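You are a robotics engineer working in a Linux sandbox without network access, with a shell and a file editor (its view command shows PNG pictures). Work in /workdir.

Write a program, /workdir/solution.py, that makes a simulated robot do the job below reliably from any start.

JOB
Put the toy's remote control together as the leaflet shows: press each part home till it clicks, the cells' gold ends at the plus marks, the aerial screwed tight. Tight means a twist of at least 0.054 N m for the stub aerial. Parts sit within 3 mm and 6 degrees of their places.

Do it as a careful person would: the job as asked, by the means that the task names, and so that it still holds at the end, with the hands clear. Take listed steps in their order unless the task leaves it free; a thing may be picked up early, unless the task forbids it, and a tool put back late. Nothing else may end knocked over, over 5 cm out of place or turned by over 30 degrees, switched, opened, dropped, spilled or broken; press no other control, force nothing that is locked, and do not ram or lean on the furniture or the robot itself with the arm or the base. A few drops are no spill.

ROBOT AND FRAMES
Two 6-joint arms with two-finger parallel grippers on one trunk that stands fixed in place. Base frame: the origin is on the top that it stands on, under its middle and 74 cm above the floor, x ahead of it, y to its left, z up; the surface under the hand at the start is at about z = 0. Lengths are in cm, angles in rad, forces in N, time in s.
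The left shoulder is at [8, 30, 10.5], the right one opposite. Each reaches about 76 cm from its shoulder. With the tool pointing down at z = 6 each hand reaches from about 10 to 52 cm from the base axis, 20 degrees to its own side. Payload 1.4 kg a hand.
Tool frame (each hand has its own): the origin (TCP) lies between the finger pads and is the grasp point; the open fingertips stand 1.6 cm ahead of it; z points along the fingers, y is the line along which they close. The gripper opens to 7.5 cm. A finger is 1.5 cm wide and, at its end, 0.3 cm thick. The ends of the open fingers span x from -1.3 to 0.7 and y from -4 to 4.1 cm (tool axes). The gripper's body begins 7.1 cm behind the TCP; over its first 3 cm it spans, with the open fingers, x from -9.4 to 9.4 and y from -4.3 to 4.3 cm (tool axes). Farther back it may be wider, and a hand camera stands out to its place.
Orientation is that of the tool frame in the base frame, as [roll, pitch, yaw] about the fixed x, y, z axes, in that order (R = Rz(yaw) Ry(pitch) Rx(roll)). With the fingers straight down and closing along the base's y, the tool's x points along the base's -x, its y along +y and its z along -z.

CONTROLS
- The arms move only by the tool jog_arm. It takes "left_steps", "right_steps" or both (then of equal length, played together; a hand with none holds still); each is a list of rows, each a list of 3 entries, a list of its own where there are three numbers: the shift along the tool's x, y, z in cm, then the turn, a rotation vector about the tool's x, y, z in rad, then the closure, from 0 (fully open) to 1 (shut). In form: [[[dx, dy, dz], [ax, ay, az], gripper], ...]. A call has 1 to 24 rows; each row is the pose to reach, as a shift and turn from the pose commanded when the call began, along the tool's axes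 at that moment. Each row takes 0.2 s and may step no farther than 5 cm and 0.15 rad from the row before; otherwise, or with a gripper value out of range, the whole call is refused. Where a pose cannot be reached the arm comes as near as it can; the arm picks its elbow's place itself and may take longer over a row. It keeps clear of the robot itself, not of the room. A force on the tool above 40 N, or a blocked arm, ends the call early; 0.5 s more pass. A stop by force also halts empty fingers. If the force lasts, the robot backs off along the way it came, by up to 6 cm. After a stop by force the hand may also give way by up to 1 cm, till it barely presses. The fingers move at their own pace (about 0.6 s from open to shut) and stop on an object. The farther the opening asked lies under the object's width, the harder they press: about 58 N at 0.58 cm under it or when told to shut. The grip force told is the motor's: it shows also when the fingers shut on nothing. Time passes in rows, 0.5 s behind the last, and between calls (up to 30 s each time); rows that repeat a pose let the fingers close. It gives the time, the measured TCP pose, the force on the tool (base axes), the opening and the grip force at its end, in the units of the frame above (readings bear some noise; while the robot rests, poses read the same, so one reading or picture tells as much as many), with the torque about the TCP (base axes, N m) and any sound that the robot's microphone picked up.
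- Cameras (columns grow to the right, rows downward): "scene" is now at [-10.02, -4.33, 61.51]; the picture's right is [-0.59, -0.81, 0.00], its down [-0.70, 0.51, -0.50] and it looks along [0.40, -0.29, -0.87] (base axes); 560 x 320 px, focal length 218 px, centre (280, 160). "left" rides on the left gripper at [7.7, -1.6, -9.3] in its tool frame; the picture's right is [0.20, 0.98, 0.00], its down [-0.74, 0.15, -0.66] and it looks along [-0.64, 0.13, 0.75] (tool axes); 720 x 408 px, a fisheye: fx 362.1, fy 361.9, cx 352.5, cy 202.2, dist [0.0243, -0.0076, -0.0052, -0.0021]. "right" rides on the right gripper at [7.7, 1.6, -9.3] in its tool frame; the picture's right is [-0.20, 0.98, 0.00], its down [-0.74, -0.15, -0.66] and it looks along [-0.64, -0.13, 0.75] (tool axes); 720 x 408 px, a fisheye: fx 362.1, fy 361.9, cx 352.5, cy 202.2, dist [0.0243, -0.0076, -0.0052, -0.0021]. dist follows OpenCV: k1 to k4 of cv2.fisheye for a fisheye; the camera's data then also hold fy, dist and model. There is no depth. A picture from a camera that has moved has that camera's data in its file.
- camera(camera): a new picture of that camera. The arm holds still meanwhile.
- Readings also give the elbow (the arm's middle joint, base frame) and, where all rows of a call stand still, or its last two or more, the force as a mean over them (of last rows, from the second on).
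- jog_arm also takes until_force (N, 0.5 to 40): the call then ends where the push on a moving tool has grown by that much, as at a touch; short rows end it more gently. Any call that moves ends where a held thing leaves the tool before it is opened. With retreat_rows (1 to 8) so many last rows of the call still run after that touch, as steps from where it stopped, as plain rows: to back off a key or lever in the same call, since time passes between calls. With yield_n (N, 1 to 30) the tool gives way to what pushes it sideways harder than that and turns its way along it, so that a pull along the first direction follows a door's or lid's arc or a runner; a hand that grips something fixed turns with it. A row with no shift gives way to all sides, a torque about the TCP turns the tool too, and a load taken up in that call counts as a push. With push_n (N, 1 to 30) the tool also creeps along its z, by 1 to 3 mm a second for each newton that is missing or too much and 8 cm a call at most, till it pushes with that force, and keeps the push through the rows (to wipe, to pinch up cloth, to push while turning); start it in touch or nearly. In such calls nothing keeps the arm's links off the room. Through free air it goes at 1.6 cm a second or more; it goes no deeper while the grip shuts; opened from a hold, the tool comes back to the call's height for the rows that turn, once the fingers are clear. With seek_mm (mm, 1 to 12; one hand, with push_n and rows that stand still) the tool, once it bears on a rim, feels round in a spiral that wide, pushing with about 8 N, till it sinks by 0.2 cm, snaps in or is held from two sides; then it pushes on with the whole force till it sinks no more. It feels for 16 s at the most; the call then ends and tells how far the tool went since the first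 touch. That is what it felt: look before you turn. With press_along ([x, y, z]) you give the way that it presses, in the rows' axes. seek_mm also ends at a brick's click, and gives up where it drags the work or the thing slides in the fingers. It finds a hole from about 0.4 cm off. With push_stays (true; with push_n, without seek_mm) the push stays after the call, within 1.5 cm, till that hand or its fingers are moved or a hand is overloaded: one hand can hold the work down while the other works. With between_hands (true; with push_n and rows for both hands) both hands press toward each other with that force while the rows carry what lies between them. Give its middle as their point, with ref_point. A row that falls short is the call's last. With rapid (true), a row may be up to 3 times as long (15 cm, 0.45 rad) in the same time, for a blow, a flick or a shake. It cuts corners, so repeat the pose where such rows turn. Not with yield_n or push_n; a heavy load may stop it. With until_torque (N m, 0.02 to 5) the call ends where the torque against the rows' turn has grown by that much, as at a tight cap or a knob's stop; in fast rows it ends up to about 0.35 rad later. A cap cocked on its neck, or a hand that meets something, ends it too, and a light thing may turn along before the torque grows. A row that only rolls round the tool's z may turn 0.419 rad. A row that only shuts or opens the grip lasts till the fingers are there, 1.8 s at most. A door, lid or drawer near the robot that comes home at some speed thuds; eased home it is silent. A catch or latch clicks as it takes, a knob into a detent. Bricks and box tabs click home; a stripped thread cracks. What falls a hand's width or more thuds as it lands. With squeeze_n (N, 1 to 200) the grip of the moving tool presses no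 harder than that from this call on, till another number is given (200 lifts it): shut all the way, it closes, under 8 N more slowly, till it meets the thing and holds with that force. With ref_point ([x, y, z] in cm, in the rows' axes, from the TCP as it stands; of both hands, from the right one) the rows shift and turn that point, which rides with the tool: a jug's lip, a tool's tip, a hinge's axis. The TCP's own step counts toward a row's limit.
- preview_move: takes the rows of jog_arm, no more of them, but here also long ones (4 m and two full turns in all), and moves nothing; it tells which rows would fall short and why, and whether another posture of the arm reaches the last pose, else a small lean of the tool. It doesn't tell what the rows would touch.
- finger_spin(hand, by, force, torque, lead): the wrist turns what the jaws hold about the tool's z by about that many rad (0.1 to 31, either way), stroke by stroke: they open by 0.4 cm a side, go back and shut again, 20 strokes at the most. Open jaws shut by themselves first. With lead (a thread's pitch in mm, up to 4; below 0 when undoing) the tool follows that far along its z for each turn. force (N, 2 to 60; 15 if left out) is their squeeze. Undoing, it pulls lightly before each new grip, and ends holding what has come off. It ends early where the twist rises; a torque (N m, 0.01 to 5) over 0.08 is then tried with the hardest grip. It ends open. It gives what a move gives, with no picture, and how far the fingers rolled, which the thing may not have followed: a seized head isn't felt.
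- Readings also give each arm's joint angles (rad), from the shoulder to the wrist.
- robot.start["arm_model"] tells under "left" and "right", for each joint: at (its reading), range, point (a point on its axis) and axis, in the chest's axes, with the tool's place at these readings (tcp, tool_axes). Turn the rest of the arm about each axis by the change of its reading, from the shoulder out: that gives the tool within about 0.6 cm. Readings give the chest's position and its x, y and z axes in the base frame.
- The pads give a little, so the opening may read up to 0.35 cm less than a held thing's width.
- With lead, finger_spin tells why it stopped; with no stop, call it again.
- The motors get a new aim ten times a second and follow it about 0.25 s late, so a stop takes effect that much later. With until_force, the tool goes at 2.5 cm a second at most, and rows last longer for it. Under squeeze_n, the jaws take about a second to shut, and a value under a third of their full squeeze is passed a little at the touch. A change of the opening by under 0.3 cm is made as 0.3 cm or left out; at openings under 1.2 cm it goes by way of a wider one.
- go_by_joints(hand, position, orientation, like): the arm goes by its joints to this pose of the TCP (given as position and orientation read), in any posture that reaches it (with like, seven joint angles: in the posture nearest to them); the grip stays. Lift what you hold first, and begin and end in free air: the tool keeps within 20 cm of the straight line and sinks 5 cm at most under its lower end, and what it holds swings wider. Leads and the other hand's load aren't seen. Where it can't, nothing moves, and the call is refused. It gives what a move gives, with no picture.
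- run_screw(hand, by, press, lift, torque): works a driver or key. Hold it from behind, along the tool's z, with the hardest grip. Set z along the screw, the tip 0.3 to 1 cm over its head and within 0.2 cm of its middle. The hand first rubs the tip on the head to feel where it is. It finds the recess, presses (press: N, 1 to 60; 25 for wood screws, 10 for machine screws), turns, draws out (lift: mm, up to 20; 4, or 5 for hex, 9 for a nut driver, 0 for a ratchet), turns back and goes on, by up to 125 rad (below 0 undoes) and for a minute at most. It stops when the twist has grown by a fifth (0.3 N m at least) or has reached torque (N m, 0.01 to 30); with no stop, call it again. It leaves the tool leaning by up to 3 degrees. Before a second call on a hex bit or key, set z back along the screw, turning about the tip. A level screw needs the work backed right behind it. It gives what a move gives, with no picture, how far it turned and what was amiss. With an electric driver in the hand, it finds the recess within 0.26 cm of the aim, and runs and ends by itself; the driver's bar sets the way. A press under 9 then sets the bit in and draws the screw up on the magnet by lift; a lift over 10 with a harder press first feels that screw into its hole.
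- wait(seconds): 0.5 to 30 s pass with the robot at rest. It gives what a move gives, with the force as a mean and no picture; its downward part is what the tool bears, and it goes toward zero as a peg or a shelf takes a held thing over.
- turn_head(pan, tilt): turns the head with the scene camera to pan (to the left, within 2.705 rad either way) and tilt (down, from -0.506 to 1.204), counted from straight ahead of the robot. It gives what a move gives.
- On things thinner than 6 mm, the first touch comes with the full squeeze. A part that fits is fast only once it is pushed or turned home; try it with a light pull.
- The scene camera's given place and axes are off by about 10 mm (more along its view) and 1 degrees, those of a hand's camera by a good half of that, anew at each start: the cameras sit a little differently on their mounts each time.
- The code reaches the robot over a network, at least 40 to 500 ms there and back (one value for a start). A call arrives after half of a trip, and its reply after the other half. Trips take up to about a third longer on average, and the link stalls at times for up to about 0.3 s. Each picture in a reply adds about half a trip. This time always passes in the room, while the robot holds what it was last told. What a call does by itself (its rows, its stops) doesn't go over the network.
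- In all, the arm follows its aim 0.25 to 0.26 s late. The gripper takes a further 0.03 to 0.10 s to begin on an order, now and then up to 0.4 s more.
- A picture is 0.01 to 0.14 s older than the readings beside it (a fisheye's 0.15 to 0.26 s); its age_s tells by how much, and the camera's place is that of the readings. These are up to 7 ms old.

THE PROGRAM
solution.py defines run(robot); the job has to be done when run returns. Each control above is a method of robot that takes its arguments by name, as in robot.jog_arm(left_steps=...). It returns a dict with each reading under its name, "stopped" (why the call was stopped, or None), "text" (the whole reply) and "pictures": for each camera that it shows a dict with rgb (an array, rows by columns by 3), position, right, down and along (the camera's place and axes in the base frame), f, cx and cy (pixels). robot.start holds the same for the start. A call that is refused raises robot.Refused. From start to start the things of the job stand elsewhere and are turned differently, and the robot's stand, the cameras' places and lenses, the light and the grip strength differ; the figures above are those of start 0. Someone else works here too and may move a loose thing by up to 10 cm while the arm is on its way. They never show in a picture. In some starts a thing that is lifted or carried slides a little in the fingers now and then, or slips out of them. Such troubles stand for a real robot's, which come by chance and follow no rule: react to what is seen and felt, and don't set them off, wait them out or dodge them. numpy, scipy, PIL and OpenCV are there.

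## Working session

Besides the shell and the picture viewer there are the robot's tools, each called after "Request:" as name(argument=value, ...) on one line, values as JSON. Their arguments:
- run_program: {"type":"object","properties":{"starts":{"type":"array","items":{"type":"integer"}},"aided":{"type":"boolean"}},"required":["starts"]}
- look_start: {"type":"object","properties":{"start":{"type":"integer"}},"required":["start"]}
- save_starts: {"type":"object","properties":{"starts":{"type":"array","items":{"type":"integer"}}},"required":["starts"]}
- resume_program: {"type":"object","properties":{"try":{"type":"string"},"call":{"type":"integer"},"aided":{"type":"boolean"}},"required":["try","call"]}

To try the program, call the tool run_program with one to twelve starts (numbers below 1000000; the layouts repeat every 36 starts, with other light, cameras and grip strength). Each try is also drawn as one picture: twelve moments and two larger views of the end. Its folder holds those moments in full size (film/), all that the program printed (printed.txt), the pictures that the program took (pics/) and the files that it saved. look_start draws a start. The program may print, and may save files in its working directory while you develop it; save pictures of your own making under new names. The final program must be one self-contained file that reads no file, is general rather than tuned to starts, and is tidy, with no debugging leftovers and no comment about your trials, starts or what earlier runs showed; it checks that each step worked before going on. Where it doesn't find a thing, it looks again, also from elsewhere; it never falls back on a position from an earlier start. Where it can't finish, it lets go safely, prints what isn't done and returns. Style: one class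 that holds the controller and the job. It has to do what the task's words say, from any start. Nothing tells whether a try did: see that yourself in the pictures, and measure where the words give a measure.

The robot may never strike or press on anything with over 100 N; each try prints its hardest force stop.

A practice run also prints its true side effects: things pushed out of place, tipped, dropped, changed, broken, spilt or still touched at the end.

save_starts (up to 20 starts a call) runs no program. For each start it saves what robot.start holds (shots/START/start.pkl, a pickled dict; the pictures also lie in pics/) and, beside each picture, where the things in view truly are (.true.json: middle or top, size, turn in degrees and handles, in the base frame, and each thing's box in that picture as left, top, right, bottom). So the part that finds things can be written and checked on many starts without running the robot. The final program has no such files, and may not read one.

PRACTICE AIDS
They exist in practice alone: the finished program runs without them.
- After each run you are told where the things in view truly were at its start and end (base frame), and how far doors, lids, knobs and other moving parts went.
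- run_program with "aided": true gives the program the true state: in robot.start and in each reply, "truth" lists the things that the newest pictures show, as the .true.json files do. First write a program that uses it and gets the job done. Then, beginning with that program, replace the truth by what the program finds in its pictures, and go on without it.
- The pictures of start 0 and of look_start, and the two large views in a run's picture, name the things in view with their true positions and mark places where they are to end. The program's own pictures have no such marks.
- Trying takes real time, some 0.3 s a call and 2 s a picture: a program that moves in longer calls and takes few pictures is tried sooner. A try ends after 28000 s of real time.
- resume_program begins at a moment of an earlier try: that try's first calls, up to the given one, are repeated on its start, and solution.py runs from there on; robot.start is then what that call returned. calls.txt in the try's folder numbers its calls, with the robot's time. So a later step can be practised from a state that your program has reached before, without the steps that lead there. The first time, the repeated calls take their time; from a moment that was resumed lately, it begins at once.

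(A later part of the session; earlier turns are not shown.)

```bash
cd /workdir; cat src/f_look.py
```

```text
    # ------------------------------------------------------------ looking with the hands

    def calibrate_camera(self, arm):
        """Finds where the camera sits on its hand from the outline of the open fingers."""
        picture = self.call("camera", camera=arm.hand)["pictures"][arm.hand]
        arm.white = table_colour(picture)
        given = inverse(camera_of(picture)) @ tool_of(self.reading, arm.hand)
        shot = develop(picture, arm.white, None)
        shot.hidden[335:] = True
        fingers = finger_solids(self.opening(arm))
        _, guess = search(shot, fingers, [DARK], given, lattice(np.eye(3), (1.2, 1.2, 1.6), (6, 6, 4)), count=600)
        result = fit([(shot, fingers, [])], guess, belief(given, [0.5, 0.5, 0.6] + [0.012] * 3), (10, 7, 5, 3, 2, 1.5))
        arm.mount = inverse(result.pose)
        if result.quality < 0.55 and len(self.shunned) < 4:
            raise RuntimeError(f"the {arm.hand} fingers can't be made out")

    def snap(self, arm):
        """A new picture; its floor is set to the height of the thing in view once the fingers have felt that."""
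        picture = self.call("camera", camera=arm.hand)["pictures"][arm.hand]
        shot = develop(picture, arm.white, self.tool(arm) @ arm.mount)
        shot.arm, shot.joints, shot.floor = arm, self.joints(arm) - arm.bias, None
        shot.fingers = finger_solids(self.opening(arm)), inverse(arm.mount)
        shot.hidden = paint(shot, *shot.fingers)
        shot.hidden[392:] = True
        shot.hidden[345:, :290] = shot.hidden[345:, 420:] = True
        return shot

    def solids(self, thing):
        """A thing's solids; the case's include what sits fast in it."""
        if thing is not self.case:
            return thing.kind.solids
        return sum([moved(t.seated, t.kind.solids) for t in self.things if t.fast], thing.kind.solids)

    def masked(self, shot, thing):
        """The shot without what may hide a thing: its neighbours, parts loose in the case and the part in the fingers."""
        view = inverse(shot.camera)
        hidden = shot.hidden.copy()
        for t in self.things:
            if t is thing or t.pose is None or t.fast or t is self.rest or t is self.case:
                continue
            vague = t.seated is not None or t.tumbled and thing is self.case
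            if t is shot.arm.held:
                hidden |= paint(shot, t.kind.solids, inverse(shot.arm.mount) @ t.in_tool, 1)
            elif t.holder is None and t.kind is not thing.kind and (t.trust > SURE or vague):
                hidden |= paint(shot, t.kind.solids, view @ t.pose, 9 if vague else 1)
        return Rec(**dict(vars(shot), hidden=hidden))

    def beyond(self, thing, spot):
        """How far a spot lies outside a thing, as seen from above."""
        if thing.pose is None or thing.holder is not None:
            return np.inf
        return box_gaps([column(thing.pose, thing.kind.low, thing.kind.high)], np.array([(*spot[:2], 0)]))[0]

    def support(self, thing, spot):
        """The height at which a thing lies at a spot. It is not firm when astray, nor is a cell at the rest's edge."""
        gap = np.inf if thing.name in LARGE else self.beyond(self.rest, spot)
        perched = thing.name == "cell" and -0.8 < gap < 2.9
        raised = 0.45 if perched else (gap < 0) * (1.5 if thing.name == "board" else REST_TOP)
        if thing.astray and self.beyond(self.case, spot) < 1.5:
            raised = 1.5
        return Rec(height=thing.kind.stand + raised, raised=raised > 0, firm=not (perched or thing.astray))

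    def lying_belief(self, shot, thing, T):
        """A thing that lies firm lies flat, as far as the arm's own pose is known."""
        world = shot.camera @ T
        support = self.support(thing, world[:2, 3])
        height = world[2, 3] if thing.astray else support.height if shot.floor is None else shot.floor
        level = flat(*world[:2, 3], height, yaw_of(world))
        J = np.kron(np.eye(2), level[:3, :3].T) @ sensitivity(shot.arm, shot.joints + shot.arm.bias, world[:3, 3])
        own = [3, 3, 0.15, 0.01, 0.01, 0.5] if support.firm else [3, 3, 0.15, 0.01, 0.15, 0.5]
        if thing.astray:
            own[2:5] = 0.8, 0.2, 0.2
        if shot.floor is not None:
            J[2], own[2] = 0, 0.02
        spread = J @ shot.arm.spread @ J.T + np.diag(np.square(own))
        return Rec(pose=inverse(shot.camera) @ level, information=np.linalg.inv(spread), rise=np.sqrt(spread[2, 2]))

    def remote_in(self, shot):
        return [(self.solids(self.case), inverse(shot.camera) @ self.case.pose)]

    def rate(self, shot, thing, T, prior, spans=(6, 4, 2.5, 1.5), others=()):
        """Fits a thing's edges, beginning at T in the camera's frame, and rates the fit by edges and colours."""
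        solids = self.solids(thing)
        result = fit([(shot, solids, others)], T, prior, spans)
        probes = probes_of(solids, result.pose, 2000, others)
        result.score = likeness(shot, probes, thing.kind.colours, result.pose[None], 0.05)[0]
        result.merit = result.score + result.quality if result.count > 15 else 0.0
        result.trust = result.merit * result.count / (result.count + 15)
        return result

    def examine(self, shot, thing, guess, reach, turn):
        """The best fit of a thing that lies within reach and turn of a guessed pose."""
        solids, colours, period = self.solids(thing), thing.kind.colours, thing.kind.period
        view = inverse(shot.camera)
        T = view @ guess
        others = self.remote_in(shot) if thing.astray else []
        results = [self.rate(shot, thing, T, self.lying_belief(shot, thing, T), others=others)] if turn < 1 else []
        if results and results[0].quality > 0.72 and results[0].score > 0.5:
            return results[0]
        axes = np.c_[view[:3, :2], unit(T[:3, 3]) / abs(view[:3, 2] @ unit(T[:3, 3]))]
        rise = self.lying_belief(shot, thing, T).rise
        size = (thing.kind.high - thing.kind.low)[:2].max()
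        step = 0.09 if size > 10 else 0.26
        count = int(min(turn, period / 2) / step)
        _, T = search(shot, solids, colours, T, lattice(axes, (reach, reach, 0), (6, 6, 0)), np.arange(-count, count + 1) * step)
        for flip in (0, PI) if count * step > 2 and size > 4 else (0,):
            shifts = lattice(axes, (reach / 5, reach / 5, 1.5 * rise), (4, 4, 2 if rise > 0.3 else 0))
            _, fine = search(shot, solids, colours, T @ flat(0, 0, 0, flip), shifts,
                             np.array([0, -1, 1]) * step / 3 if period else (0,), 500)
            results.append(self.rate(shot, thing, fine, self.lying_belief(shot, thing, fine), others=others))
        return max(results, key=lambda result: result.merit)

    def rivals(self, shot, thing, T):
        """The other small things that are taken to lie where this one would, at that pose in the camera's frame."""
        middle, twins = carry(shot.camera @ T, thing.kind.middle), max(1.4, np.linalg.norm(T[:3, 3]) / 12)
        others = [t for t in self.things[len(LARGE):] if t is not thing and t.pose is not None and t.holder is None]
        gaps = [np.linalg.norm((carry(t.pose, t.kind.middle) - middle)[:2]) for t in others]
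        return [t for t, gap in zip(others, gaps) if thing.name not in LARGE and (
            gap < twins if upright(t.name) == upright(thing.name) else gap < 1.4 and t.seated is None)]

    def plausible(self, shot, thing, T):
        """Tells whether a thing can lie at that pose in the camera's frame; astray, it must not be a bit of the remote."""
        middle = carry(shot.camera @ T, thing.kind.middle)
        if not self.may_lie(middle[None])[0]:
            return False
        if not thing.astray:
            return True
        points = carry(T, probes_of(thing.kind.solids, T, 300).points)
        rows, columns, _ = look_up(shot, project(shot.lens, points))
        own = sum(shot.odds[colour, rows, columns] for colour in thing.kind.colours)
        behind = np.isin(cast(self.remote_in(shot), unit(points))[1], thing.kind.colours)
        borne = any(self.beyond(t, middle) < thing.kind.high[0] + 0.5 for t in self.things if t is not thing)
        return borne and 0.3 < middle[2] < 8 and (thing.name in LARGE or own @ behind < 0.5 * own.sum())

    def candidates(self, shot, thing, reach, turn, anywhere):
        """The good fits of a thing near where it was last seen, else anywhere in the picture."""
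        def good(result):
            clear = result.quality > 0.45 and result.score > 0.25 and result.merit > 0.9
            if not (clear or result.quality > 0.62 and result.count > 200):
                return False
            return self.plausible(shot, thing, result.pose) and not any(
                upright(t.name) == upright(thing.name) or t.trust > result.trust for t in self.rivals(shot, thing, result.pose))

        view, results = self.masked(shot, thing), []
        if thing.tumbled and thing.pose is not None:
            height = max(self.support(thing, thing.pose[:2, 3]).height, thing.astray * thing.pose[2, 3])
            guess = flat(*thing.pose[:2, 3], height, yaw_of(thing.pose))
            results = [self.examine(view, thing, guess, *scope) for scope in ((1.0, 0.2), (reach, PI))]
        elif thing.pose is not None:
            results = [self.examine(view, thing, thing.pose, reach, turn if thing.trust else PI)]
        results = [result for result in results if good(result)]
        if anywhere and not any(result.merit > 1.2 for result in results):
            reach = 0.6 + (thing.kind.high - thing.kind.low).max() / 4
            others = [self.examine(view, thing, guess, reach, PI) for guess in self.patches(view, thing)[:4]]
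            least = max([result.merit + 0.15 for result in results], default=1.05)
            results += [result for result in others if good(result) and result.merit > least and result.quality > 0.5]
        return results

    def locate(self, shot, thing, reach=1.5, turn=0.2, anywhere=False):
        """Finds a thing in a picture and notes its pose; for one that has tumbled, each way of lying is tried."""
        known = thing.name, thing.astray
        names = [name for name in KINDS if upright(name) == upright(thing.name)]
        if thing.astray or thing.tumbled and thing.handled:
            self.locate(shot, self.case)
        forms = [(name, astray) for name in names for astray in (False, True) if thing.handled or not astray]
        found = []
        for name, astray in forms if thing.tumbled else [known]:
            reshape(thing, name, astray)
            for result in self.candidates(shot, thing, reach, turn, anywhere):
                inside = thing.tumbled and self.beyond(self.case, (shot.camera @ result.pose)[:2, 3]) < 0
                found.append((result.merit - 0.2 * (astray != inside) - 0.05 * (name != known[0]), (name, astray), result))
        _, form, best = max(found, key=lambda entry: entry[0], default=(0, known, None))
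        reshape(thing, *form)
        if best is not None:
            if thing.name == "face cover" and self.end_for_end(shot, best.pose):
                turned = best.pose @ flat(0, 0, 0, PI)
                best = self.rate(self.masked(shot, thing), thing, turned, self.lying_belief(shot, thing, turned))
            self.note(shot, thing, best)
        return best

    def blocked(self, shot, boxes):
        """The pixels that show the robot or one of the boxes."""
        view = inverse(shot.camera)
        mask = paint(shot, [box_solid(*box) for box in boxes + self.stand], view, 0)
        for arm in self.arms.values():
            centres, radii = self.balls(arm, self.joints(arm))
            own = arm is getattr(shot, "arm", None)
            for centre, radius in list(zip(carry(view, centres), radii))[:(arm.links < 2).sum() if own else None]:
                if centre[2] > radius:
                    size = radius * shot.lens.focal[0] / (centre[2] if shot.lens.dist is None else np.linalg.norm(centre))
                    mask |= np.linalg.norm(pixel_grid(shot.lens) - project(shot.lens, centre), axis=2) < 0.85 * size
        return mask

    def patches(self, shot, thing):
        """Poses at the patches of a thing's colours and about its size, the likeliest first.

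        The outlines of the robot and the leaflet are known only roughly, so patches are taken with and without them.
        """
        extent = thing.kind.high - thing.kind.low
        blocked = self.blocked(shot, self.room[:2])
        core = distance_transform_edt(blocked) > 22
        hidden = shot.hidden
        if thing is not self.case and not thing.astray and self.case.pose is not None:
            hidden = hidden | paint(shot, *self.remote_in(shot)[0], 3)
        found = []
        for mask, doubt in ((hidden | blocked, 0), (hidden, 0.4)):
            for pixels in blobs(Rec(odds=shot.odds, hidden=mask), thing.kind.colours, 40):
                middle = thing.kind.low[2] + 0.45 * extent[2]
                spot = on_plane(shot.lens, shot.camera, pixels.mean(0), middle + thing.kind.stand)
                spot = on_plane(shot.lens, shot.camera, pixels.mean(0), middle + self.support(thing, spot).height)
                distance = np.linalg.norm(spot - shot.camera[:3, 3])
                share = len(pixels) * (distance / shot.lens.focal[0]) ** 2 / (extent[0] * extent[1])
                away = 0 if thing.pose is None else np.linalg.norm(spot[:2] - thing.pose[:2, 3])
                free = self.may_lie(spot[None])[0] and core[tuple(pixels.T[::-1])].mean() < 0.5
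                fresh = all(np.linalg.norm(guess[:2, 3] - spot[:2]) > 0.7 for _, guess in found)
                if 0.25 < share < 3.5 and distance < 55 and away < 22 and free and fresh:
                    found.append((abs(np.log(share)) + away / 8 + doubt, flat(*spot[:2], self.support(thing, spot).height)))
        return [guess for _, guess in sorted(found, key=lambda entry: entry[0])]

    def note(self, shot, thing, result):
        """Takes a sighting into the things' poses and into the arm's calibration."""
        arm = shot.arm
        seen = shot.camera @ result.pose
        J = sensitivity(arm, shot.joints + arm.bias, seen[:3, 3])
        doubt = np.sqrt(np.trace((J @ arm.spread @ J.T)[:2, :2]))
        if thing.group is None or np.linalg.norm(seen[:2, 3] - thing.pose[:2, 3]) > 0.8 + 2 * doubt:
            self.groups += 1
            thing.group, thing.trust = self.groups, 0.0
        for rival in self.rivals(shot, thing, result.pose):
            rival.pose = rival.group = None
        support = self.support(thing, seen[:2, 3])
        if result.quality > 0.55 and support.firm and not thing.tumbled and shot.floor is None:
            noise = np.linalg.inv(result.information + 1e-3 * np.eye(6)) * 4 + np.diag([0.1 ** 2] * 3 + [0.006 ** 2] * 3)
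            self.sightings = self.sightings[:24] + self.sightings[24:][-50:] + [Rec(
                hand=arm.hand, joints=shot.joints, in_tool=arm.mount @ result.pose, height=support.height,
                group=thing.group, information=np.linalg.inv(noise))]
            solve_errors(self.arms, self.sightings)
            shot.camera = forward(arm, shot.joints + arm.bias) @ arm.mount
        self.put(thing, shot.camera @ result.pose)
        thing.trust = max(thing.trust, result.trust)
        if thing is self.case:
            self.read_marks(shot, result.pose)

    def read_marks(self, shot, T):
        """Adds up, for each cell's bay, how much redder its end towards the aerial is than the other."""
        spots = np.array([[(x + way, CELL_ROW, 0.27) for way in (1, -1)] for x in (2.81, -2.81)])
        patches = spots[:, :, None] + lattice(np.eye(3), (0.2, 0.2, 0), (1, 1, 0))
        rows, columns, shown = look_up(shot, project(shot.lens, carry(T, patches)))
        self.plus += (shot.odds[RED, rows, columns] * shown).mean(2) @ (1, -1)

    def end_for_end(self, shot, T):
        """Tells whether the face cover's arrows and its hole for the aerial show at the other end than in that pose."""
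        marks = np.array([(6.83, 0, 1.44), (5.28, 0, 1.44), (2.92, 0, 1.44), (-4.1, 1.18, 1.44), (-4.1, -1.18, 1.44)])
        rows, columns, shown = look_up(shot, project(shot.lens, carry(T, np.array([marks, marks * (-1, -1, 1)]))))
        here, there = ((1 - shot.odds[ORANGE, rows, columns]) * shown).sum(1)
        return there > here + 0.5

    def put(self, thing, T):
        thing.pose = T
        if thing is self.case:
            for part in self.things:
                if part.seated is not None:
                    part.pose = T @ part.seated

    def viewpoints(self, arm, point, distance, headings, leans):
        """Tool poses from which the camera has the point just beyond the fingertips."""
        sight = arm.mount[:3, :3] @ unit((0, -0.22, 1))
        bearing = np.arctan2(*(point - arm.points[0])[1::-1])
        poses = []
        for heading, lean in zip(headings, leans):
            turn = rotation(bearing * EZ) @ rotation((lean[0], -lean[1], 0)) @ rotation(heading * EZ) @ DOWN
            poses.append(pose(point - turn @ (sight * distance + arm.mount[:3, 3]), turn))
        return np.array(poses)

    def vantage(self, arm, point, distance=20, heading=0.0, lean=(0.0, 0.1)):
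        """The clear pose for a look at the point that is nearest to the one asked, or None."""
        options = np.array([(h, side, ahead) for h in np.arange(-1.8, 1.9, 0.45) for side in (0, -0.3, 0.3)
                            for ahead in (-0.3, -0.1, 0.1, 0.3, 0.5, 0.75)])
        poses = self.viewpoints(arm, point, distance, options[:, 0], options[:, 1:])
        joints = backward(arm, poses)
        room, near, fenced = self.clearance(arm, joints, partner=self.other(arm).held is not None)
        costs = 0.4 * abs(options[:, 0] - heading) + abs(options[:, 1:] - lean).sum(1) + 0.3 * np.maximum(3 - room, 0)
        costs[(leeway(arm, joints) < 0.05) | (room < 1.5) | (near < 1.5) | (fenced < 2.5)] = np.inf
        return poses[costs.argmin()] if np.isfinite(costs.min()) else None

    def measure_held(self, shot, loose=False):
        """Fits the pose of the part in the fingers, which is near its anchor unless it has slid."""
        arm = shot.arm
        part, view = arm.held, inverse(arm.mount)
        axes = view[:3, :3]
        T = view @ part.in_tool
        if not loose:
            pitch = 0.03 if part.kind.high[0] > 2 else 0.008
            prior = belief(view @ part.anchor, [0.15, 0.06, 0.02, 0.008, pitch, 0.012], axes)
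            return self.rate(shot, part, T, prior, (4, 2.5, 1.5), self.remote_in(shot))
        if part.kind.high[0] > 2:
            shifts, sigmas = lattice(axes, (1.0, 0.1, 0.9), (8, 1, 6)), [0.5, 0.08, 0.5, 0.02, 0.2, 0.02]
        else:
            shifts, sigmas = lattice(axes, (0, 0.1, 0.8), (0, 1, 8)), [0.15, 0.08, 0.25, 0.02, 0.06, 0.02]
        _, guess = search(shot, part.kind.solids, part.kind.colours, T, shifts)
        return self.rate(shot, part, guess, belief(T, sigmas, axes), (8, 6, 4, 2.5, 1.5))
```

```bash
cd /workdir; cat src/h_handle.py
```

```text
    # ------------------------------------------------------------ picking and placing

    def aim(self, arm, point, **view):
        """Points a hand's camera at a spot, with the fingers out of the way; tells whether that could be done."""
        if arm.closure > 0.8 and arm.held is None:
            self.set_opening(arm, 3)
        tool = self.vantage(arm, point, **view)
        try:
            return tool is not None and not self.travel(arm, tool)
        except RuntimeError:
            return False

    def look_at(self, arm, thing, **view):
        if self.aim(arm, carry(thing.pose, (0, 0, 0.5)), **view):
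            return self.locate(self.snap(arm), thing, 3.0, 0.3, anywhere=True)
        return None

    def touch(self, arm, force=2.5, rows=6):
        """Creeps straight down till the tool bears with that force."""
        for push in (force, force + 1):
            self.jog(arm, [np.zeros(6)] * rows, True, push_n=push, press_along=(-self.tool(arm)[2, :3]).tolist())
            if self.reading[arm.hand + "_ft_force"][2] > 0.8 * force:
                break

    def bear(self, arm, start, end, turn=0.0):
        """Takes the downward force at the fingertips from start to end, and turns them clockwise about the upright.

        Each joint is aimed as far beyond its place as the force will bend it, so that the push stays straight.
        """
        tool = self.tool(arm)
        tips = pose(carry(tool, (0.05, 0, TIP)))
        shares = np.r_[np.linspace(0, 1, max(5, int(turn / 0.125) + 2)), 1, 1]
        joints = backward(arm, np.array([tips @ flat(0, 0, 0, -turn * share) @ inverse(tips) @ tool for share in shares]))
        joints -= [(start + share * (end - start)) * jacobian(arm, posture, tips[:3, 3])[2] / STIFFNESS
                   for share, posture in zip(shares, joints)]
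        poses = forward(arm, joints - arm.bias)
        return self.jog(arm, [offset(poses[0], row) for row in poses[1:]], True)

    def press(self, arm, forces, lowest=-np.inf):
        """Presses harder and harder on what the tool touches, and eases off again.

        It ends at a click, or where the fingertips sink below the lowest height in the case, having slid off.
        """
        load = 0
        for force in forces:
            load = force if self.bear(arm, load, force) else 0
            if self.clicked or not load or self.lowest_tip(arm, self.case.pose) + GIVE * load < lowest:
                break
        if load:
            self.bear(arm, load, 0)

    def lowest_tip(self, arm, frame=np.eye(4)):
        corners = [(x, side * (self.opening(arm) / 2 + 0.15), TIP) for x in (-0.3, 0.7) for side in (1, -1)]
        return carry(inverse(frame) @ self.tool(arm), corners)[:, 2].min()

    def sight(self, shot, thing):
        """Finds a thing anew, keeping the turn that the plan counts on."""
        before = thing.pose
        if self.locate(shot, thing, anywhere=True) is None:
            raise RuntimeError(f"the {thing.name} is not where it was")
        turn = yaw_of(thing.pose) - yaw_of(before)
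        period = thing.kind.period
        self.put(thing, thing.pose @ flat(0, 0, 0, (wrap(turn, period) if period else 0) - turn))

    def pick(self, thing, plan):
        arm, hold = plan.arm, plan.hold
        self.set_opening(arm, plan.opening)
        support = self.support(thing, thing.pose[:2, 3])
        back, feels = not support.raised, hold.feels and support.firm
        self.travel(arm, withdrawn(thing.pose @ plan.approach, thing.kind.lift, back))
        planned = thing.pose
        for height in (2.2, 0.2 if feels else 0.0):
            shot = self.snap(arm)
            self.sight(shot, thing)
            if np.linalg.norm(offset(planned, thing.pose) * (1, 1, 0, 0, 0, 6)) > 2.5:
                raise RuntimeError(f"the {thing.name} has been moved")
            self.move(arm, withdrawn(thing.pose @ plan.approach, height, back), within=0.15)
        if feels:
            self.touch(arm)
            shot.floor = self.lowest_tip(arm) - hold.ground
            self.trace("floor", shot.floor - thing.pose[2, 3])
            if shot.floor > thing.pose[2, 3] + 1.1:
                raise RuntimeError(f"the fingers met something beside the {thing.name}")
            self.sight(shot, thing)
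            self.move(arm, thing.pose @ plan.approach, within=0.15)
        thing.handled = True
        self.grip(arm, GRIP)
        in_tool = inverse(self.tool(arm)) @ thing.pose
        self.trace("hold", offset(inverse(hold.tool), in_tool))
        if abs(arm.span - hold.width + 0.1) > min(0.35, hold.width / 2):
            raise RuntimeError(f"the grip on the {thing.name} failed")
        ideal = inverse(hold.tool)
        slip = np.r_[(in_tool - ideal)[:3, 3], rotvec(in_tool[:3, :3] @ ideal[:3, :3].T)] * (1, 0, 1, 0, 1, 0)
        arm.held, thing.holder, thing.group = thing, arm.hand, None
        thing.in_tool = thing.anchor = pose(ideal[:3, 3] + slip[:3], rotation(slip[3:]) @ ideal[:3, :3])
        self.clicked = False
        if thing.astray and self.sticks(arm):
            self.leave_stuck(arm)
            raise RuntimeError(f"the {thing.name} sticks in the case")
        thing.astray = False
        self.rise(arm, 4.5, back)

    def sticks(self, arm):
        """Pulls lightly at the part in the fingers; if the case comes along, lowers both again."""
        start = self.tool(arm)
        spot = carry(inverse(self.case.pose) @ start, arm.held.in_tool[:3, 3])
        if arm.held is self.case or self.beyond(self.case, carry(self.case.pose, spot)) > 0 or spot[2] > 4.5:
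            return False
        self.move(arm, shifted(start, 1.3 * EZ), within=0.2)
        shot = self.masked(self.snap(arm), self.case)
        along, behind = inverse(start @ arm.mount) @ self.case.pose, inverse(shot.camera) @ self.case.pose
        fits = [self.rate(shot, self.case, T, belief(T, [0.5] * 3 + [0.08] * 3), (10, 6, 4, 2.5, 1.5)) for T in (along, behind)]
        best = max(fits, key=lambda result: result.quality)
        gone = carry(inverse(best.pose) @ along, spot)[2] - spot[2]
        self.trace("pull", (round(gone, 2), [round(result.quality, 2) for result in fits]))
        if best.quality < 0.45 or gone > 0.6:
            return False
        self.move(arm, start, within=0.4)
        return True

    def leave_stuck(self, arm):
        part = arm.held
        self.let_go(arm, 0.45)
        part.seated, part.stuck = inverse(self.case.pose) @ part.pose, True
        reshape(part, upright(part.name))

    def set_down(self, arm, goal):
        """Sets the part in the fingers on the table."""
        part = arm.held
        tool = goal @ inverse(part.in_tool)
        self.travel(arm, shifted(tool, 4.5 * EZ))
        self.move(arm, shifted(tool, 0.7 * EZ))
        self.touch(arm)
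        self.let_go(arm, 1.2)
        self.rise(arm, part.kind.lift)

    def check_held(self, shot, carried):
        """Measures how the part sits in the fingers; one that has been carried may have slid."""
        part = shot.arm.held
        result = self.measure_held(shot)
        if part.kind.high[0] > 2 and (carried or result.merit < 1.2) or carried and result.merit < 1.2:
            wider = self.measure_held(shot, True)
            if wider.merit > result.merit + 0.15 and wider.quality > 0.55:
                result, part.anchor = wider, shot.arm.mount @ wider.pose
        part.in_tool = shot.arm.mount @ result.pose

    def compare(self, arm, seat, carried=False):
        """How far the part in the fingers is from a pose in the case's frame, by one picture of both."""
        shot = self.snap(arm)
        if self.locate(shot, self.case, anywhere=True) is None:
            raise RuntimeError("the case is not where it was")
        self.check_held(shot, carried)
        miss = offset(self.case.pose @ seat, self.tool(arm) @ arm.held.in_tool)
        self.trace("miss", miss)
        return miss

    def stroke(self, arm, goal, lift=1.6):
        """Lifts the tool and lowers it to the goal. The joints' friction acts alike in every stroke, so it cancels."""
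        start = self.tool(arm)
        top = pose((*goal[:2, 3], max(goal[2, 3] + lift, start[2, 3])), goal[:3, :3])
        raised = pose((*start[:2, 3], top[2, 3]), start[:3, :3])
        poses = np.vstack([[start], glide(start, raised, 2), glide(raised, top, 3), glide(top, goal, 6), [goal]])
        joints = backward(arm, poses)
        if leeway(arm, joints).min() < -0.01:
            raise RuntimeError("a pose is out of reach")
        poses = forward(arm, joints - arm.bias)
        self.jog(arm, [offset(poses[0], row) for row in poses[1:]], True)

    def steer(self, arm, seat, tolerance, tries):
        """Brings the part in the fingers to a pose in the case's frame."""
        for _ in range(tries):
            (self.move if tolerance > 0.3 else self.stroke)(arm, self.case.pose @ seat @ inverse(arm.held.in_tool))
            if self.off_by(arm.held, self.compare(arm, seat, True)) < tolerance:
                return

    def off_by(self, part, miss):
        return np.hypot(miss[0], abs(miss[1]) + part.kind.high[0] * abs(miss[5]))

    def learn_depth(self, arm, excess):
        """The part bore on something that much earlier than expected: it lies farther along the line of sight."""
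        part = arm.held
        sight = part.in_tool[:3, 3] - arm.mount[:3, 3]
        part.in_tool = part.anchor = shifted(part.in_tool, sight * excess / -(self.tool(arm)[2, :3] @ sight))

    def height(self, arm, seat):
        """How far the part in the fingers is above its seat, by the last picture and the readings since."""
        return offset(self.case.pose @ seat, self.tool(arm) @ arm.held.in_tool)[2]

    def approach(self, arm, place, seat):
        """Brings the part in the fingers to just above its place."""
        above = shifted(seat, (0, 1.5 * (place.name == "face cover"), 4.5))
        for _ in range(3):
            self.travel(arm, self.case.pose @ above @ inverse(arm.held.in_tool))
            if np.linalg.norm(self.compare(arm, above, True)[:2]) < 2:
                break
        self.steer(arm, shifted(seat, (place.rim + 1.4) * EZ), 0.5, 3)
        self.steer(arm, shifted(seat, (place.rim + 0.35) * EZ), 0.12, 3)

    def tap(self, arm, seat, shift):
        """Sets the part in the fingers lightly on the case, that far from its seat, and tells where it has landed."""
        self.stroke(arm, self.case.pose @ seat @ pose(shift) @ inverse(arm.held.in_tool))
        self.touch(arm, 3.5)
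        return self.compare(arm, seat, arm.held.name == "battery cover")

    def insert(self, arm, place, seat):
        """Taps the part on its place till it sinks onto its pins, and presses it.

        The picture tells little of a small part's depth; its landings beside the pins do. A part that lands on the
        same spot wherever it is aimed is led there by its pins.
        """
        part, small = arm.held, arm.held.kind.high[0] < 2
        spots = lattice(np.eye(3), (0.4, 0.4, 0), (16, 16, 0))
        odds = (1 + (spots ** 2).sum(1) / 0.15 ** 2) ** -2.5
        if place.spot is None:
            beside = 0.45 * part.in_tool[1, :3] * (1, 1, 0) + (place.rim - 0.2) * EZ
            self.learn_depth(arm, np.clip(self.tap(arm, seat, beside)[2] - place.rim, -0.3, 0.6))
        level, taps, doubted = place.rim - 0.2, [], not small
        while len(taps) < 12:
            aim = spots[(np.exp(-((spots[:, None] - spots) ** 2).sum(2) / 0.1 ** 2) @ odds).argmax()]
            miss = self.tap(arm, seat, aim + min(level, place.rim) * EZ)
            level = miss[2]
            taps.append((aim[:2], miss[:2]))
            aims, landings = np.linalg.norm(np.ptp(taps[-4:], axis=0), axis=1)
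            if len(taps) > 3 and aims > 0.2 and landings < 0.1:
                self.learn_depth(arm, level - place.entered + 0.15)
                level = place.entered - 0.15
            if not self.clicked and (level < place.entered or np.linalg.norm(miss[:2] - aim[:2]) < 0.1):
                self.press(arm, place.pushes[:1 if len(taps) < 4 or np.linalg.norm(miss[:2]) > 0.15 else 3])
                if not self.clicked and self.height(arm, seat) < place.entered:
                    self.press(arm, place.pushes[1:])
                    if self.sticks(arm) if part.name == "aerial" else doubted or place.spot is None:
                        return
                    doubted = True
                if not self.clicked and part.name != "aerial":
                    level = self.compare(arm, seat)[2]
            if self.clicked:
                return
            for spot, share in ((miss, 0.75), (aim, 0.3)):
                odds *= 1 - share * np.exp(-(((spots[:, :2] - spot[:2]) ** 2).sum(1) / 0.11 ** 2) ** 2)
            if small:
                excess = np.clip(0.7 * (level - place.rim), -0.1 - 0.25 * (level < place.entered), 0.3)
                self.learn_depth(arm, excess)
                level -= excess
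        raise RuntimeError(f"the {part.name} does not go onto its pins")

    def lay_on(self, arm, place, seat):
        """Lays the battery cover over its pins; the face cover beside it keeps the fingers from going deeper."""
        for tries in range(9):
            miss = self.tap(arm, seat, (0, -0.03, place.rim) @ seat[:3, :3])
            if miss[2] < place.rim + 0.15 and self.off_by(arm.held, miss) < 0.08 + 0.02 * tries:
                return
        raise RuntimeError("the battery cover does not go onto its pins")

    def let_go(self, arm, extra=0.7):
        part = arm.held
        self.put(part, self.tool(arm) @ part.in_tool)
        opening = min(self.opening(arm) + extra, 7.5)
        for _ in range(3):
            if self.set_opening(arm, opening) and self.opening(arm) > opening - 0.3:
                break
        arm.held = part.holder = part.group = None

    # ------------------------------------------------------------ working with shut fingertips

    def hover(self, tools, extra, skip, gap=0.0):
        """Brings the fingertips over the handiest of some tool poses in the case's frame; gives the arm and that pose."""
        costs = [self.awkwardness(arm, self.case.pose @ tools, gap, skip) + extra for arm in self.arms.values()]
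        if not np.isfinite(np.min(costs)):
            raise RuntimeError("no hand gets there")
        hand, way = np.unravel_index(np.argmin(costs), np.shape(costs))
        arm = self.arms[HANDS[hand]]
        self.set_opening(arm, gap)
        self.travel(arm, shifted(self.case.pose @ tools[way], 4.5 * EZ))
        self.sight(self.snap(arm), self.case)
        self.move(arm, shifted(self.case.pose @ tools[way], 2.2 * EZ))
        return arm, tools[way]

    def push_home(self, place, skip):
        """Presses a part that lies on its place."""
        yaws = np.add.outer((0, PI), (0, 0.2, -0.2)).ravel() if place.gap else ROUND
        ways = np.array([(yaw, pitch) for yaw in yaws for pitch in (0, 0.15, -0.15, 0.35, -0.35)])
        tools = np.array([flat(*place.spot) @ poke(*way) for way in ways])
        arm, tool = self.hover(tools, abs(np.sin(ways)) @ (2, 5), skip, place.gap)
        for tries in range(6):
            self.stroke(arm, shifted(self.case.pose @ tool, 0.9 * EZ), 1.2)
            self.sight(self.snap(arm), self.case)
            miss = offset(self.case.pose @ tool, self.tool(arm))
            self.trace("tips", miss)
            if np.linalg.norm(miss[:2]) < 0.12 + 0.02 * tries:
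                break
        self.touch(arm)
        self.press(arm, PUSHES, place.spot[2] - 0.3)
        self.rise(arm, 4.5)

    # ------------------------------------------------------------ the aerial's thread

    def on_stud(self, yaw):
        """The tool with its fingertips around the aerial's foot; at yaw 0 they flare away from the knob beside it."""
        return self.case.pose @ flat(STUD, BOARD_ROW) @ grasp(0, 3.4, yaw)

    def sweep(self, arm):
        """The first and the last yaw of the longest clockwise stroke that the arm can make on the aerial."""
        yaws = np.arange(1.8, -1.9, -0.2)
        costs = self.awkwardness(arm, np.array([self.on_stud(yaw) for yaw in yaws]), 2.0, self.remote(), 1.5)
        spans = [(a, b) for a in range(len(yaws)) for b in range(a, min(a + 13, len(yaws))) if (costs[a:b + 1] < 1.3).all()]
        a, b = max(spans, key=lambda span: span[1] - span[0] - 0.01 * abs(yaws[span[0]] + yaws[span[1]]), default=(0, 0))
        return yaws[a], yaws[b]

    def regrip(self, arm):
        """Takes the aerial's foot anew, at the beginning of a stroke."""
        yaw = self.sweep(arm)[0]
        self.set_opening(arm, 2.0)
        self.move(arm, pose((*self.tool(arm)[:2, 3], self.on_stud(yaw)[2, 3] + 1.2), self.tool(arm)[:3, :3]), within=1)
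        self.move(arm, shifted(self.on_stud(yaw), 1.2 * EZ), within=0.3)
        self.sight(self.snap(arm), self.case)
        self.move(arm, self.on_stud(yaw), within=0.15)
        self.grip(arm, GRIP)
        if abs(self.opening(arm) - 1.28) > 0.25:
            raise RuntimeError("the fingers missed the aerial")

    def twist(self, arm):
        return np.mean([self.call("wait", seconds=0.5)[arm.hand + "_torque"][2] for _ in range(8)])

    def run_down(self, arm):
        """Turns the aerial down its thread in long strokes till it is near the end, and reads the twist that this takes."""
        thread = self.thread
        while thread.left > 0.1:
            start, case = yaw_of(self.tool(arm)), yaw_of(self.case.pose)
            span = -yaw_of(inverse(self.on_stud(self.sweep(arm)[1])) @ self.tool(arm))
            self.bear(arm, 0, 10)
            self.bear(arm, 10, 10, min(max(span, 0.4), 2.4, thread.left + 0.1))
            turn = wrap(start - yaw_of(self.tool(arm)))
            thread.left -= turn
            if thread.left < 6 or not thread.twists:
                thread.twists.append(self.twist(arm))
            self.bear(arm, 10, 0)
            self.regrip(arm)
            dragged = wrap(case - yaw_of(self.case.pose))
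            thread.left = thread.left + dragged if dragged < 0.5 * turn + 0.1 else 0
        self.trace("free", np.round(thread.twists, 3))

    def screw_tight(self, arm):
        """Turns the aerial in short steps till it is tight, and gives the twist beyond that of the free thread.

        The hand bears down meanwhile, which keeps the case from turning along.
        """
        most, case = 0, yaw_of(self.case.pose)
        for _ in range(12):
            span = -yaw_of(inverse(self.on_stud(self.sweep(arm)[1])) @ self.tool(arm))
            self.bear(arm, 0, 19)
            for _ in range(int(np.clip(span / 0.12, 3, 6))):
                self.bear(arm, 19, 19, 0.12)
                most = max(most, self.twist(arm) - np.median(self.thread.twists))
                self.trace("twist", round(most, 3))
                if most > 1.5 * TIGHT:
                    break
            self.bear(arm, 19, 0)
            if most > 1.5 * TIGHT:
                break
            self.regrip(arm)
            if wrap(case - yaw_of(self.case.pose)) > 0.3:
                break
        return most
```

```bash
cd /workdir; cat src/i_find.py src/j_job.py
```

```text
    # ------------------------------------------------------------ finding things

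    def photograph_room(self):
        shots = []
        for pan in (0, 0.8, -0.8):
            self.call("turn_head", pan=pan, tilt=1.05)
            picture = self.call("camera", camera="scene")["pictures"]["scene"]
            shots.append(develop(picture, table_colour(picture), camera_of(picture)))
            shots[-1].hidden = self.blocked(shots[-1], [])
        return shots

    def calibrate_head(self, shots):
        """Corrects the place of the head's camera by the things that the hands have found."""
        middle = flat(25, 0)
        solids = sum([moved(inverse(middle) @ t.pose, t.kind.solids) for t in self.things if t.pose is not None], [])
        given = inverse(shots[0].camera) @ middle
        _, guess = search(shots[0], solids, [NAVY, ORANGE, PALE], given, lattice(np.eye(3), (4, 4, 0), (8, 8, 0)), count=3000)
        fitted = fit([(shots[0], solids, [])], guess, belief(given, [2, 2, 1.5, 0.02, 0.02, 0.02]), (5, 4, 3, 2, 1.5)).pose
        for shot in shots:
            shot.camera = shot.camera @ given @ inverse(fitted)

    def map_room(self, shots):
        """Finds the leaflet and the table's edges; there are walls at two of these and a neighbour's table at the third."""
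        views = np.array([ground_view(shot) for shot in shots])
        bare = views.sum(0) / np.maximum((views != 0).sum(0), 1)
        table, (depth, width) = table_frame(bare)
        inside = (abs(carry(inverse(table), GROUND)[..., :2]) < (depth, width)).all(-1)
        leaflet = leaflet_frame(bare * inside, yaw_of(table))
        self.room = [(leaflet, (0, -21, -9), (19, 21, 6)), (leaflet, (2.5, -21, -9), (16, 21, 27)),
                     (table, (depth, -200, -9), (200, 200, 99)), (table, (-200, -200, -9), (200, -width, 99)),
                     (table, (-200, width + 5, -9), (200, 200, 28)), (table, (-200, width, -9), (200, 200, -1)),
                     (table, (-200, -200, -9), (-depth, 200, -1))]

    def nearest_arms(self, point):
        return sorted(self.arms.values(), key=lambda arm: np.linalg.norm(arm.points[0, :2] - point[:2]))

    def scan(self, shot, wanted):
        """Takes from a picture the large things that are known already, and the wanted ones that it shows."""
        view = inverse(shot.camera)
        for thing in self.things:
            if thing.pose is None or thing.holder or thing.seated is not None:
                continue
            middle = carry(view, thing.pose[:3, 3])
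            twin = any(t.name == thing.name for t in wanted)
            if (thing.name in LARGE or twin) and np.linalg.norm(middle) < 50 and look_up(shot, project(shot.lens, middle))[2]:
                self.locate(shot, thing, 3.0)
        for thing in wanted:
            if thing.pose is None:
                self.locate(shot, thing, anywhere=True)

    def all_found(self, wanted):
        """Once each of the things seems to be found, takes a closer look at the doubtful ones."""
        if all(thing.pose is not None for thing in wanted):
            for thing in wanted:
                if thing.trust < SURE and not any(arm.caution for arm in self.arms.values()):
                    self.inspect(thing)
        return all(thing.pose is not None for thing in wanted)

    def search_table(self, wanted, rounds=3):
        """Looks over the table with the hands' cameras, bit by bit; tells whether the wanted things were found."""
        reach = np.min([np.linalg.norm(GROUND - arm.points[0] * (1, 1, 0), axis=2) for arm in self.arms.values()], 0)
        worth = (self.may_lie(GROUND) & (reach > 7) & (reach < 56)) * np.exp(-(((GROUND - (25, -5, 0)) / (30, 55, 1)) ** 2).sum(2))
        for distance, heading in ((33, 0.0), (27, 0.9), (23, -0.9))[:rounds]:
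            unseen = worth * self.random.uniform(0.8, 1.2, worth.shape)
            heading += self.random.uniform(-0.5, 0.5) * min(len(self.shunned), 2)
            for _ in range(32):
                if self.all_found(wanted):
                    return True
                density = cv2.GaussianBlur(unseen, (0, 0), 5) * (unseen > 0)
                if density.max() < 0.04:
                    break
                point = GROUND.reshape(-1, 3)[density.argmax()]
                unseen[np.linalg.norm(GROUND - point, axis=2) < 5] = 0
                arm = self.nearest_arms(point)[0]
                if self.aim(arm, point, distance=distance, heading=heading):
                    shot = self.snap(arm)
                    self.scan(shot, wanted)
                    shot.hidden |= self.blocked(shot, self.room[:2])
                    clear = (ground_view(shot) != 0) & (np.linalg.norm(GROUND - shot.camera[:3, 3], axis=2) < distance + 11)
                    unseen[cv2.erode(clear.astype(np.uint8), np.ones((5, 5), np.uint8)) > 0] = 0
        return self.all_found(wanted)

    def tumble(self, thing):
        """Allows that a part lies in another way than it did."""
        if thing.place is not None:
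            thing.seated, thing.tumbled, thing.trust = None, True, 0.0

    def inspect(self, thing):
        """Looks at a thing from close by, if need be from several sides; unless it shows there, its pose is forgotten."""
        near, far = self.nearest_arms(thing.pose[:2, 3])
        sightings = 0
        for arm, view in ((near, {}), (near, dict(distance=28, heading=1.0)), (far, dict(distance=26)),
                          (near, dict(distance=28, heading=-1.0)), (near, dict(distance=22, heading=0.5))):
            if self.look_at(arm, thing, **view):
                sightings += 1
                if thing.trust > SURE or sightings == 3:
                    thing.tumbled = False
                    return True
            elif not sightings:
                self.tumble(thing)
        thing.pose = thing.group = None
        return False

    def find(self, thing):
        """Looks at a thing where it was last seen; if it isn't there, searches the whole table."""
        for _ in range(2):
            if (thing.pose is not None or self.search_table([thing])) and self.inspect(thing):
                return
        raise RuntimeError(f"the {thing.name} is lost")

    def tune(self, arm):
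        """Looks at a large thing from several postures, which tells how far the joints' readings are off."""
        sightings = 0
        for thing in sorted(self.things[:len(LARGE)], key=lambda t: abs(np.linalg.norm(t.pose[:2, 3] - arm.points[0, :2]) - 28)
                            + 8 * (t is self.rest)):
            for heading, lean, distance in ((0, (0, 0.1), 27), (1.3, (0.3, 0.3), 27), (-1.3, (-0.3, -0.1), 27),
                                            (0, (0, 0.5), 30), (0.4, (0, -0.1), 25)):
                sightings += self.look_at(arm, thing, distance=distance, heading=heading, lean=lean) is not None
            if sightings >= 4:
                arm.caution = 0.0
                return
        raise RuntimeError(f"the {arm.hand} hand's camera shows too little")

    def survey(self):
        """Maps the room and finds the large things, by which the cameras and the arms are calibrated."""
        shots = self.photograph_room()
        self.map_room(shots)
        for arm in self.arms.values():
            self.rise(arm, 16 - self.tool(arm)[2, 3])
        if not self.search_table(self.things[:len(LARGE)]):
            raise RuntimeError("the case, the covers and the parts rest are not all found")
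        for arm in self.arms.values():
            if arm.caution:
                self.tune(arm)
        self.calibrate_head(shots)
        self.map_room(shots)

    def take_stock(self):
        """Finds the small parts, so as to keep clear of them. One that stays hidden is looked for when its turn comes."""
        self.search_table(self.things, 2)
        for thing in self.things:
            if thing.pose is None and thing.name == "aerial":
                self.find(thing)
            elif thing.pose is not None and thing.trust < SURE:
                self.inspect(thing)

    # ------------------------------------------------------------ the job

    def station_costs(self, poses):
        """How awkward the work would be with the case at each of the poses."""
        spots = [(x, y, 2.0, yaw) for x, y in ((4.1, BOARD_ROW), (-4.1, BOARD_ROW), (2.8, CELL_ROW), (-2.8, CELL_ROW))
                 for yaw in (0, PI)]
        spots += [(STUD, BOARD_ROW, 3.4, yaw) for yaw in np.arange(-1.8, 1.9, 0.45)]
        tools = (poses[:, None] @ np.array([flat(x, y) @ grasp(0, z, yaw) for x, y, z, yaw in spots])).reshape(-1, 4, 4)
        costs = np.array([self.awkwardness(arm, tools, 2.5, self.remote()).reshape(len(poses), -1) for arm in self.arms.values()])
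        parts = np.minimum(costs[..., 0:8:2], costs[..., 1:8:2])
        turning = (costs[..., 8:] < 1.3).sum(2).max(0)
        return (np.minimum(parts.min(0), 6).sum(1) + 0.3 * np.minimum(parts.max(0), 3).sum(1)
                + 0.6 * np.maximum(6 - turning, 0) ** 1.5)

    def settle_case(self, patience):
        """Moves the case to where both hands can work on it, unless it lies about as well where it is."""
        self.find(self.case)
        spots = []
        for poses in self.free_spots(self.case):
            if len(spots) < 9 and all(np.linalg.norm(poses[0][:2, 3] - other[0][:2, 3]) > 3.5 for other in spots):
                spots.append(poses)
        poses = np.vstack([self.case.pose[None]] + spots)
        costs = self.station_costs(poses)
        self.trace("station", (costs[0], costs.min(), poses[costs.argmin()][:2, 3], yaw_of(poses[costs.argmin()])))
        if costs[0] > costs.min() + patience:
            better = costs < costs.min() + patience / 2
            plan = self.fetch(self.case, poses[better], self.remote(), extra=2 * costs[better])
            self.set_down(plan.arm, poses[better][plan.goal])
            self.find(self.case)

    def seats(self, place):
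        """The poses in which a part may sit on a place; a cell's gold end belongs at the plus mark."""
        if place.name != "cell":
            return [place.pose @ flat(0, 0, 0, yaw) for yaw in np.arange(0, 2 * PI - 0.01, KINDS[place.name].period or PI / 6)]
        plus = self.plus[int(place.pose[0, 3] < 0)]
        if abs(plus) < 0.3:
            raise RuntimeError("the plus mark can't be made out")
        return [place.pose @ flat(0, 0, 0, PI * (plus < 0))]

    def demands(self, place):
        """The goals for a part that is to go on a place, what lies in the fingers' way there, and how tool poses suit."""
        sweeps = {hand: self.sweep(arm) for hand, arm in self.arms.items() if place.name == "aerial"}

        def suits(arm, tools):
            yaws = np.arctan2(*-(inverse(self.case.pose) @ tools)[:, 1::-1, 0].T)
            if sweeps:
                first, last = sweeps[arm.hand]
                return abs(yaws - first) + 3 * (2.4 - first + last)
            blind = (place.name == "face cover") & ((inverse(self.case.pose) @ tools @ arm.mount)[:, 1, 3] > BOARD_ROW)
            return np.where(place.free | (abs(np.sin(yaws)) < 0.3), 6.0 * blind, np.inf)

        tilt = pose(place.pose[:3, 3], place.tilt * EX) @ pose(-place.pose[:3, 3])
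        return Rec(tilt=tilt, goals=self.case.pose @ tilt @ self.seats(place), suits=suits,
                   skip=[t for t in self.remote() if t.name != "aerial"])

    def stand_up(self, part, demands):
        """Tips a part that lies on its side over the edge of its foot till it falls upright."""
        standing = new_thing(upright(part.name))
        onward = self.place_costs(standing, demands.goals, demands.skip, demands.suits).min(0)
        onward += [hold.cost for hold in GRASPS[standing.name]]
        spots = []
        for poses in self.free_spots(part, part.pose[:2, 3])[:1] + self.free_spots(part):
            if len(spots) < 5 and all(np.linalg.norm(poses[0][:2, 3] - other[0][:2, 3]) > 5 for other in spots):
                spots.append(poses)
        poses, ways = np.vstack(spots), len(part.kind.tipped)
        further = (self.place_costs(standing, poses, [part]) + onward).min((1, 2))
        goals = (poses[:, None] @ part.kind.tipped).reshape(-1, 4, 4)
        plan = self.fetch(part, goals, extra=np.repeat(np.minimum(further, 5), ways))
        self.set_down(plan.arm, goals[plan.goal])
        reshape(part, standing.name)
        part.pose = poses[plan.goal // ways]
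        self.find(part)
        if part.name != standing.name:
            raise RuntimeError(f"the {standing.name} has fallen over again")

    def bring(self, part, place):
        """Takes a part to its place and puts it on its pins."""
        self.find(part)
        demands = self.demands(place)
        if part.name != place.name:
            self.stand_up(part, demands)
        plan = self.fetch(part, demands.goals, demands.skip, demands.suits)
        arm, seat = plan.arm, self.seats(place)[plan.goal]
        part.in_tool = part.anchor = part.in_tool @ inverse(demands.tilt @ seat) @ seat
        self.approach(arm, place, seat)
        (self.lay_on if place.entered is None else self.insert)(arm, place, seat)
        if part.name == "aerial":
            arm.held = part.holder = None
            part.seated = seat
            return
        self.let_go(arm, 0.45 if place.pose[1, 3] < 0 else 0.7)
        part.fast = self.clicked
        part.seated = seat if part.fast or place.spot is None else shifted(seat, 0.4 * EZ)
        self.rise(arm, 4.5)
        self.sight(self.snap(arm), self.case)

    def sits(self, part, seat):
        """Tells whether a picture shows the part in its seat."""
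        shot = self.snap(self.busy)
        self.sight(shot, self.case)
        T = inverse(shot.camera) @ self.case.pose @ seat
        found = self.rate(shot, part, T, belief(T, (0.1, 0.1, 0.05, 0.02, 0.02, 0.02)), (10, 6, 4, 2.5, 1.5), self.remote_in(shot))
        self.trace("seat", (part.name, round(found.quality, 2), round(found.score, 2), offset(T, found.pose)))
        return found.merit > 0.9 and np.linalg.norm(offset(T, found.pose)[:2]) < 0.25

    def fasten(self, part, place):
        """Makes a part that lies on its place sit home; if it won't, it is taken for loose again."""
        seat = max(self.seats(place), key=lambda seat: np.sum(seat[:3, :3] * part.seated[:3, :3]))
        skip = [t for t in self.remote() if t is part or t.name not in ("aerial", "knob", "switch")]
        if place.spot is not None and not self.clicked:
            self.push_home(place, skip)
        part.fast = self.clicked or part.stuck or place.spot is None and self.sits(part, seat)
        if part.fast:
            part.seated = seat
            return
        part.pushes += 1
        if part.pushes % 2 == 0:
            self.tumble(part)
        raise RuntimeError(f"the {part.name} does not sit home")

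    def tighten(self, part, place):
        """Screws down the aerial, which sits on its stud."""
        if self.thread is None:
            self.thread = Rec(left=THREAD - 0.6, twists=[])
            part.seated, part.fast = shifted(place.pose, -0.2 * EZ), True
            self.put(self.case, self.case.pose)
        arm = self.busy
        if arm.closure < 1:
            arm = max(self.arms.values(), key=lambda a: np.subtract(*self.sweep(a)))
            over = [within_reach(arm, shifted(self.on_stud(self.sweep(arm)[0]), height * EZ)) for height in (8.5, 4)]
            self.set_opening(arm, 3.2)
            self.travel(arm, over[0])
            self.sight(self.snap(arm), self.case)
            self.move(arm, over[1])
            self.regrip(arm)
        self.run_down(arm)
        part.seated[2, 3] = 2.63
        twist = self.screw_tight(arm)
        self.set_opening(arm, 2.0)
        self.rise(arm, 2)
        self.set_opening(arm, 3.2)
        self.rise(arm, 7)
        if twist < 1.2 * TIGHT:
            raise RuntimeError("the aerial is not tight")

    def fit_part(self, place):
        part = next((t for t in self.things if t.place is place), None)
        if part is None:
            spare = [t for t in self.things if t.place is None and upright(t.name) == place.name]
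            part = min(spare, key=lambda t: np.inf if t.pose is None else self.beyond(self.case, t.pose[:2, 3]))
            part.place = place
        if part.seated is None:
            if self.shunned:
                self.tumble(part)
            if len(self.shunned) in (4, 8) and part.pose is not None and self.beyond(self.case, part.pose[:2, 3]) > 2:
                self.settle_case(0.5)
            self.bring(part, place)
        if part.name == "aerial":
            self.tighten(part, place)
        elif not part.fast:
            self.fasten(part, place)

    def free_hands(self):
        """Puts down what a hand still holds, and lifts the hands."""
        for arm in self.arms.values():
            part = arm.held
            if part is not None and self.empty(arm):
                self.let_go(arm, 2.5)
                self.put(part, flat(*part.pose[:2, 3], part.kind.stand, yaw_of(part.pose)))
                part.trust = 0.0
            elif part is not None and self.sticks(arm):
                self.leave_stuck(arm)
            elif part is not None:
                self.rise(arm, 3)
                self.put_aside(arm)
            elif 0.2 < self.opening(arm) and arm.closure == 1:
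                self.set_opening(arm, self.opening(arm) + 0.7)
            if self.tool(arm)[2, 3] < 12:
                self.rise(arm, 13 - self.tool(arm)[2, 3])

    def put_aside(self, arm):
        part = arm.held
        for poses in self.free_spots(part, self.tool(arm)[:2, 3])[::3]:
            costs = self.awkwardness(arm, poses @ inverse(part.in_tool), self.opening(arm) + 1.2, [part])
            if costs.min() < 2:
                return self.set_down(arm, poses[costs.argmin()])
        raise RuntimeError(f"there is no room for the {part.name}")

    def attempt(self, step, *arguments):
        """Does a step; where it goes wrong, frees the hands, looks for the case again and begins anew."""
        self.shunned = []
        for failures in range(12):
            try:
                if failures:
                    self.free_hands()
                    if self.case.trust:
                        self.find(self.case)
                return step(*arguments)
            except TROUBLES as trouble:
                self.trace("TROUBLE", trouble)
                self.shunned.append((self.busy.hand, self.tool(self.busy)))
                last = trouble
        raise last

    def work(self):
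        done = 0
        try:
            for arm in self.arms.values():
                self.attempt(self.calibrate_camera, arm)
            self.attempt(self.survey)
            self.attempt(self.take_stock)
            self.attempt(self.settle_case, 1.5)
            for place in PLACES:
                self.attempt(self.fit_part, place)
                done += 1
        except TROUBLES as trouble:
            print(f"Stopped because {trouble}. Not done: " + ", ".join(place.name for place in PLACES[done:]))
        try:
            self.free_hands()
        except TROUBLES as trouble:
            print(f"The hands are not clear because {trouble}.")


def run(robot):
    Assembler(robot).work()
```

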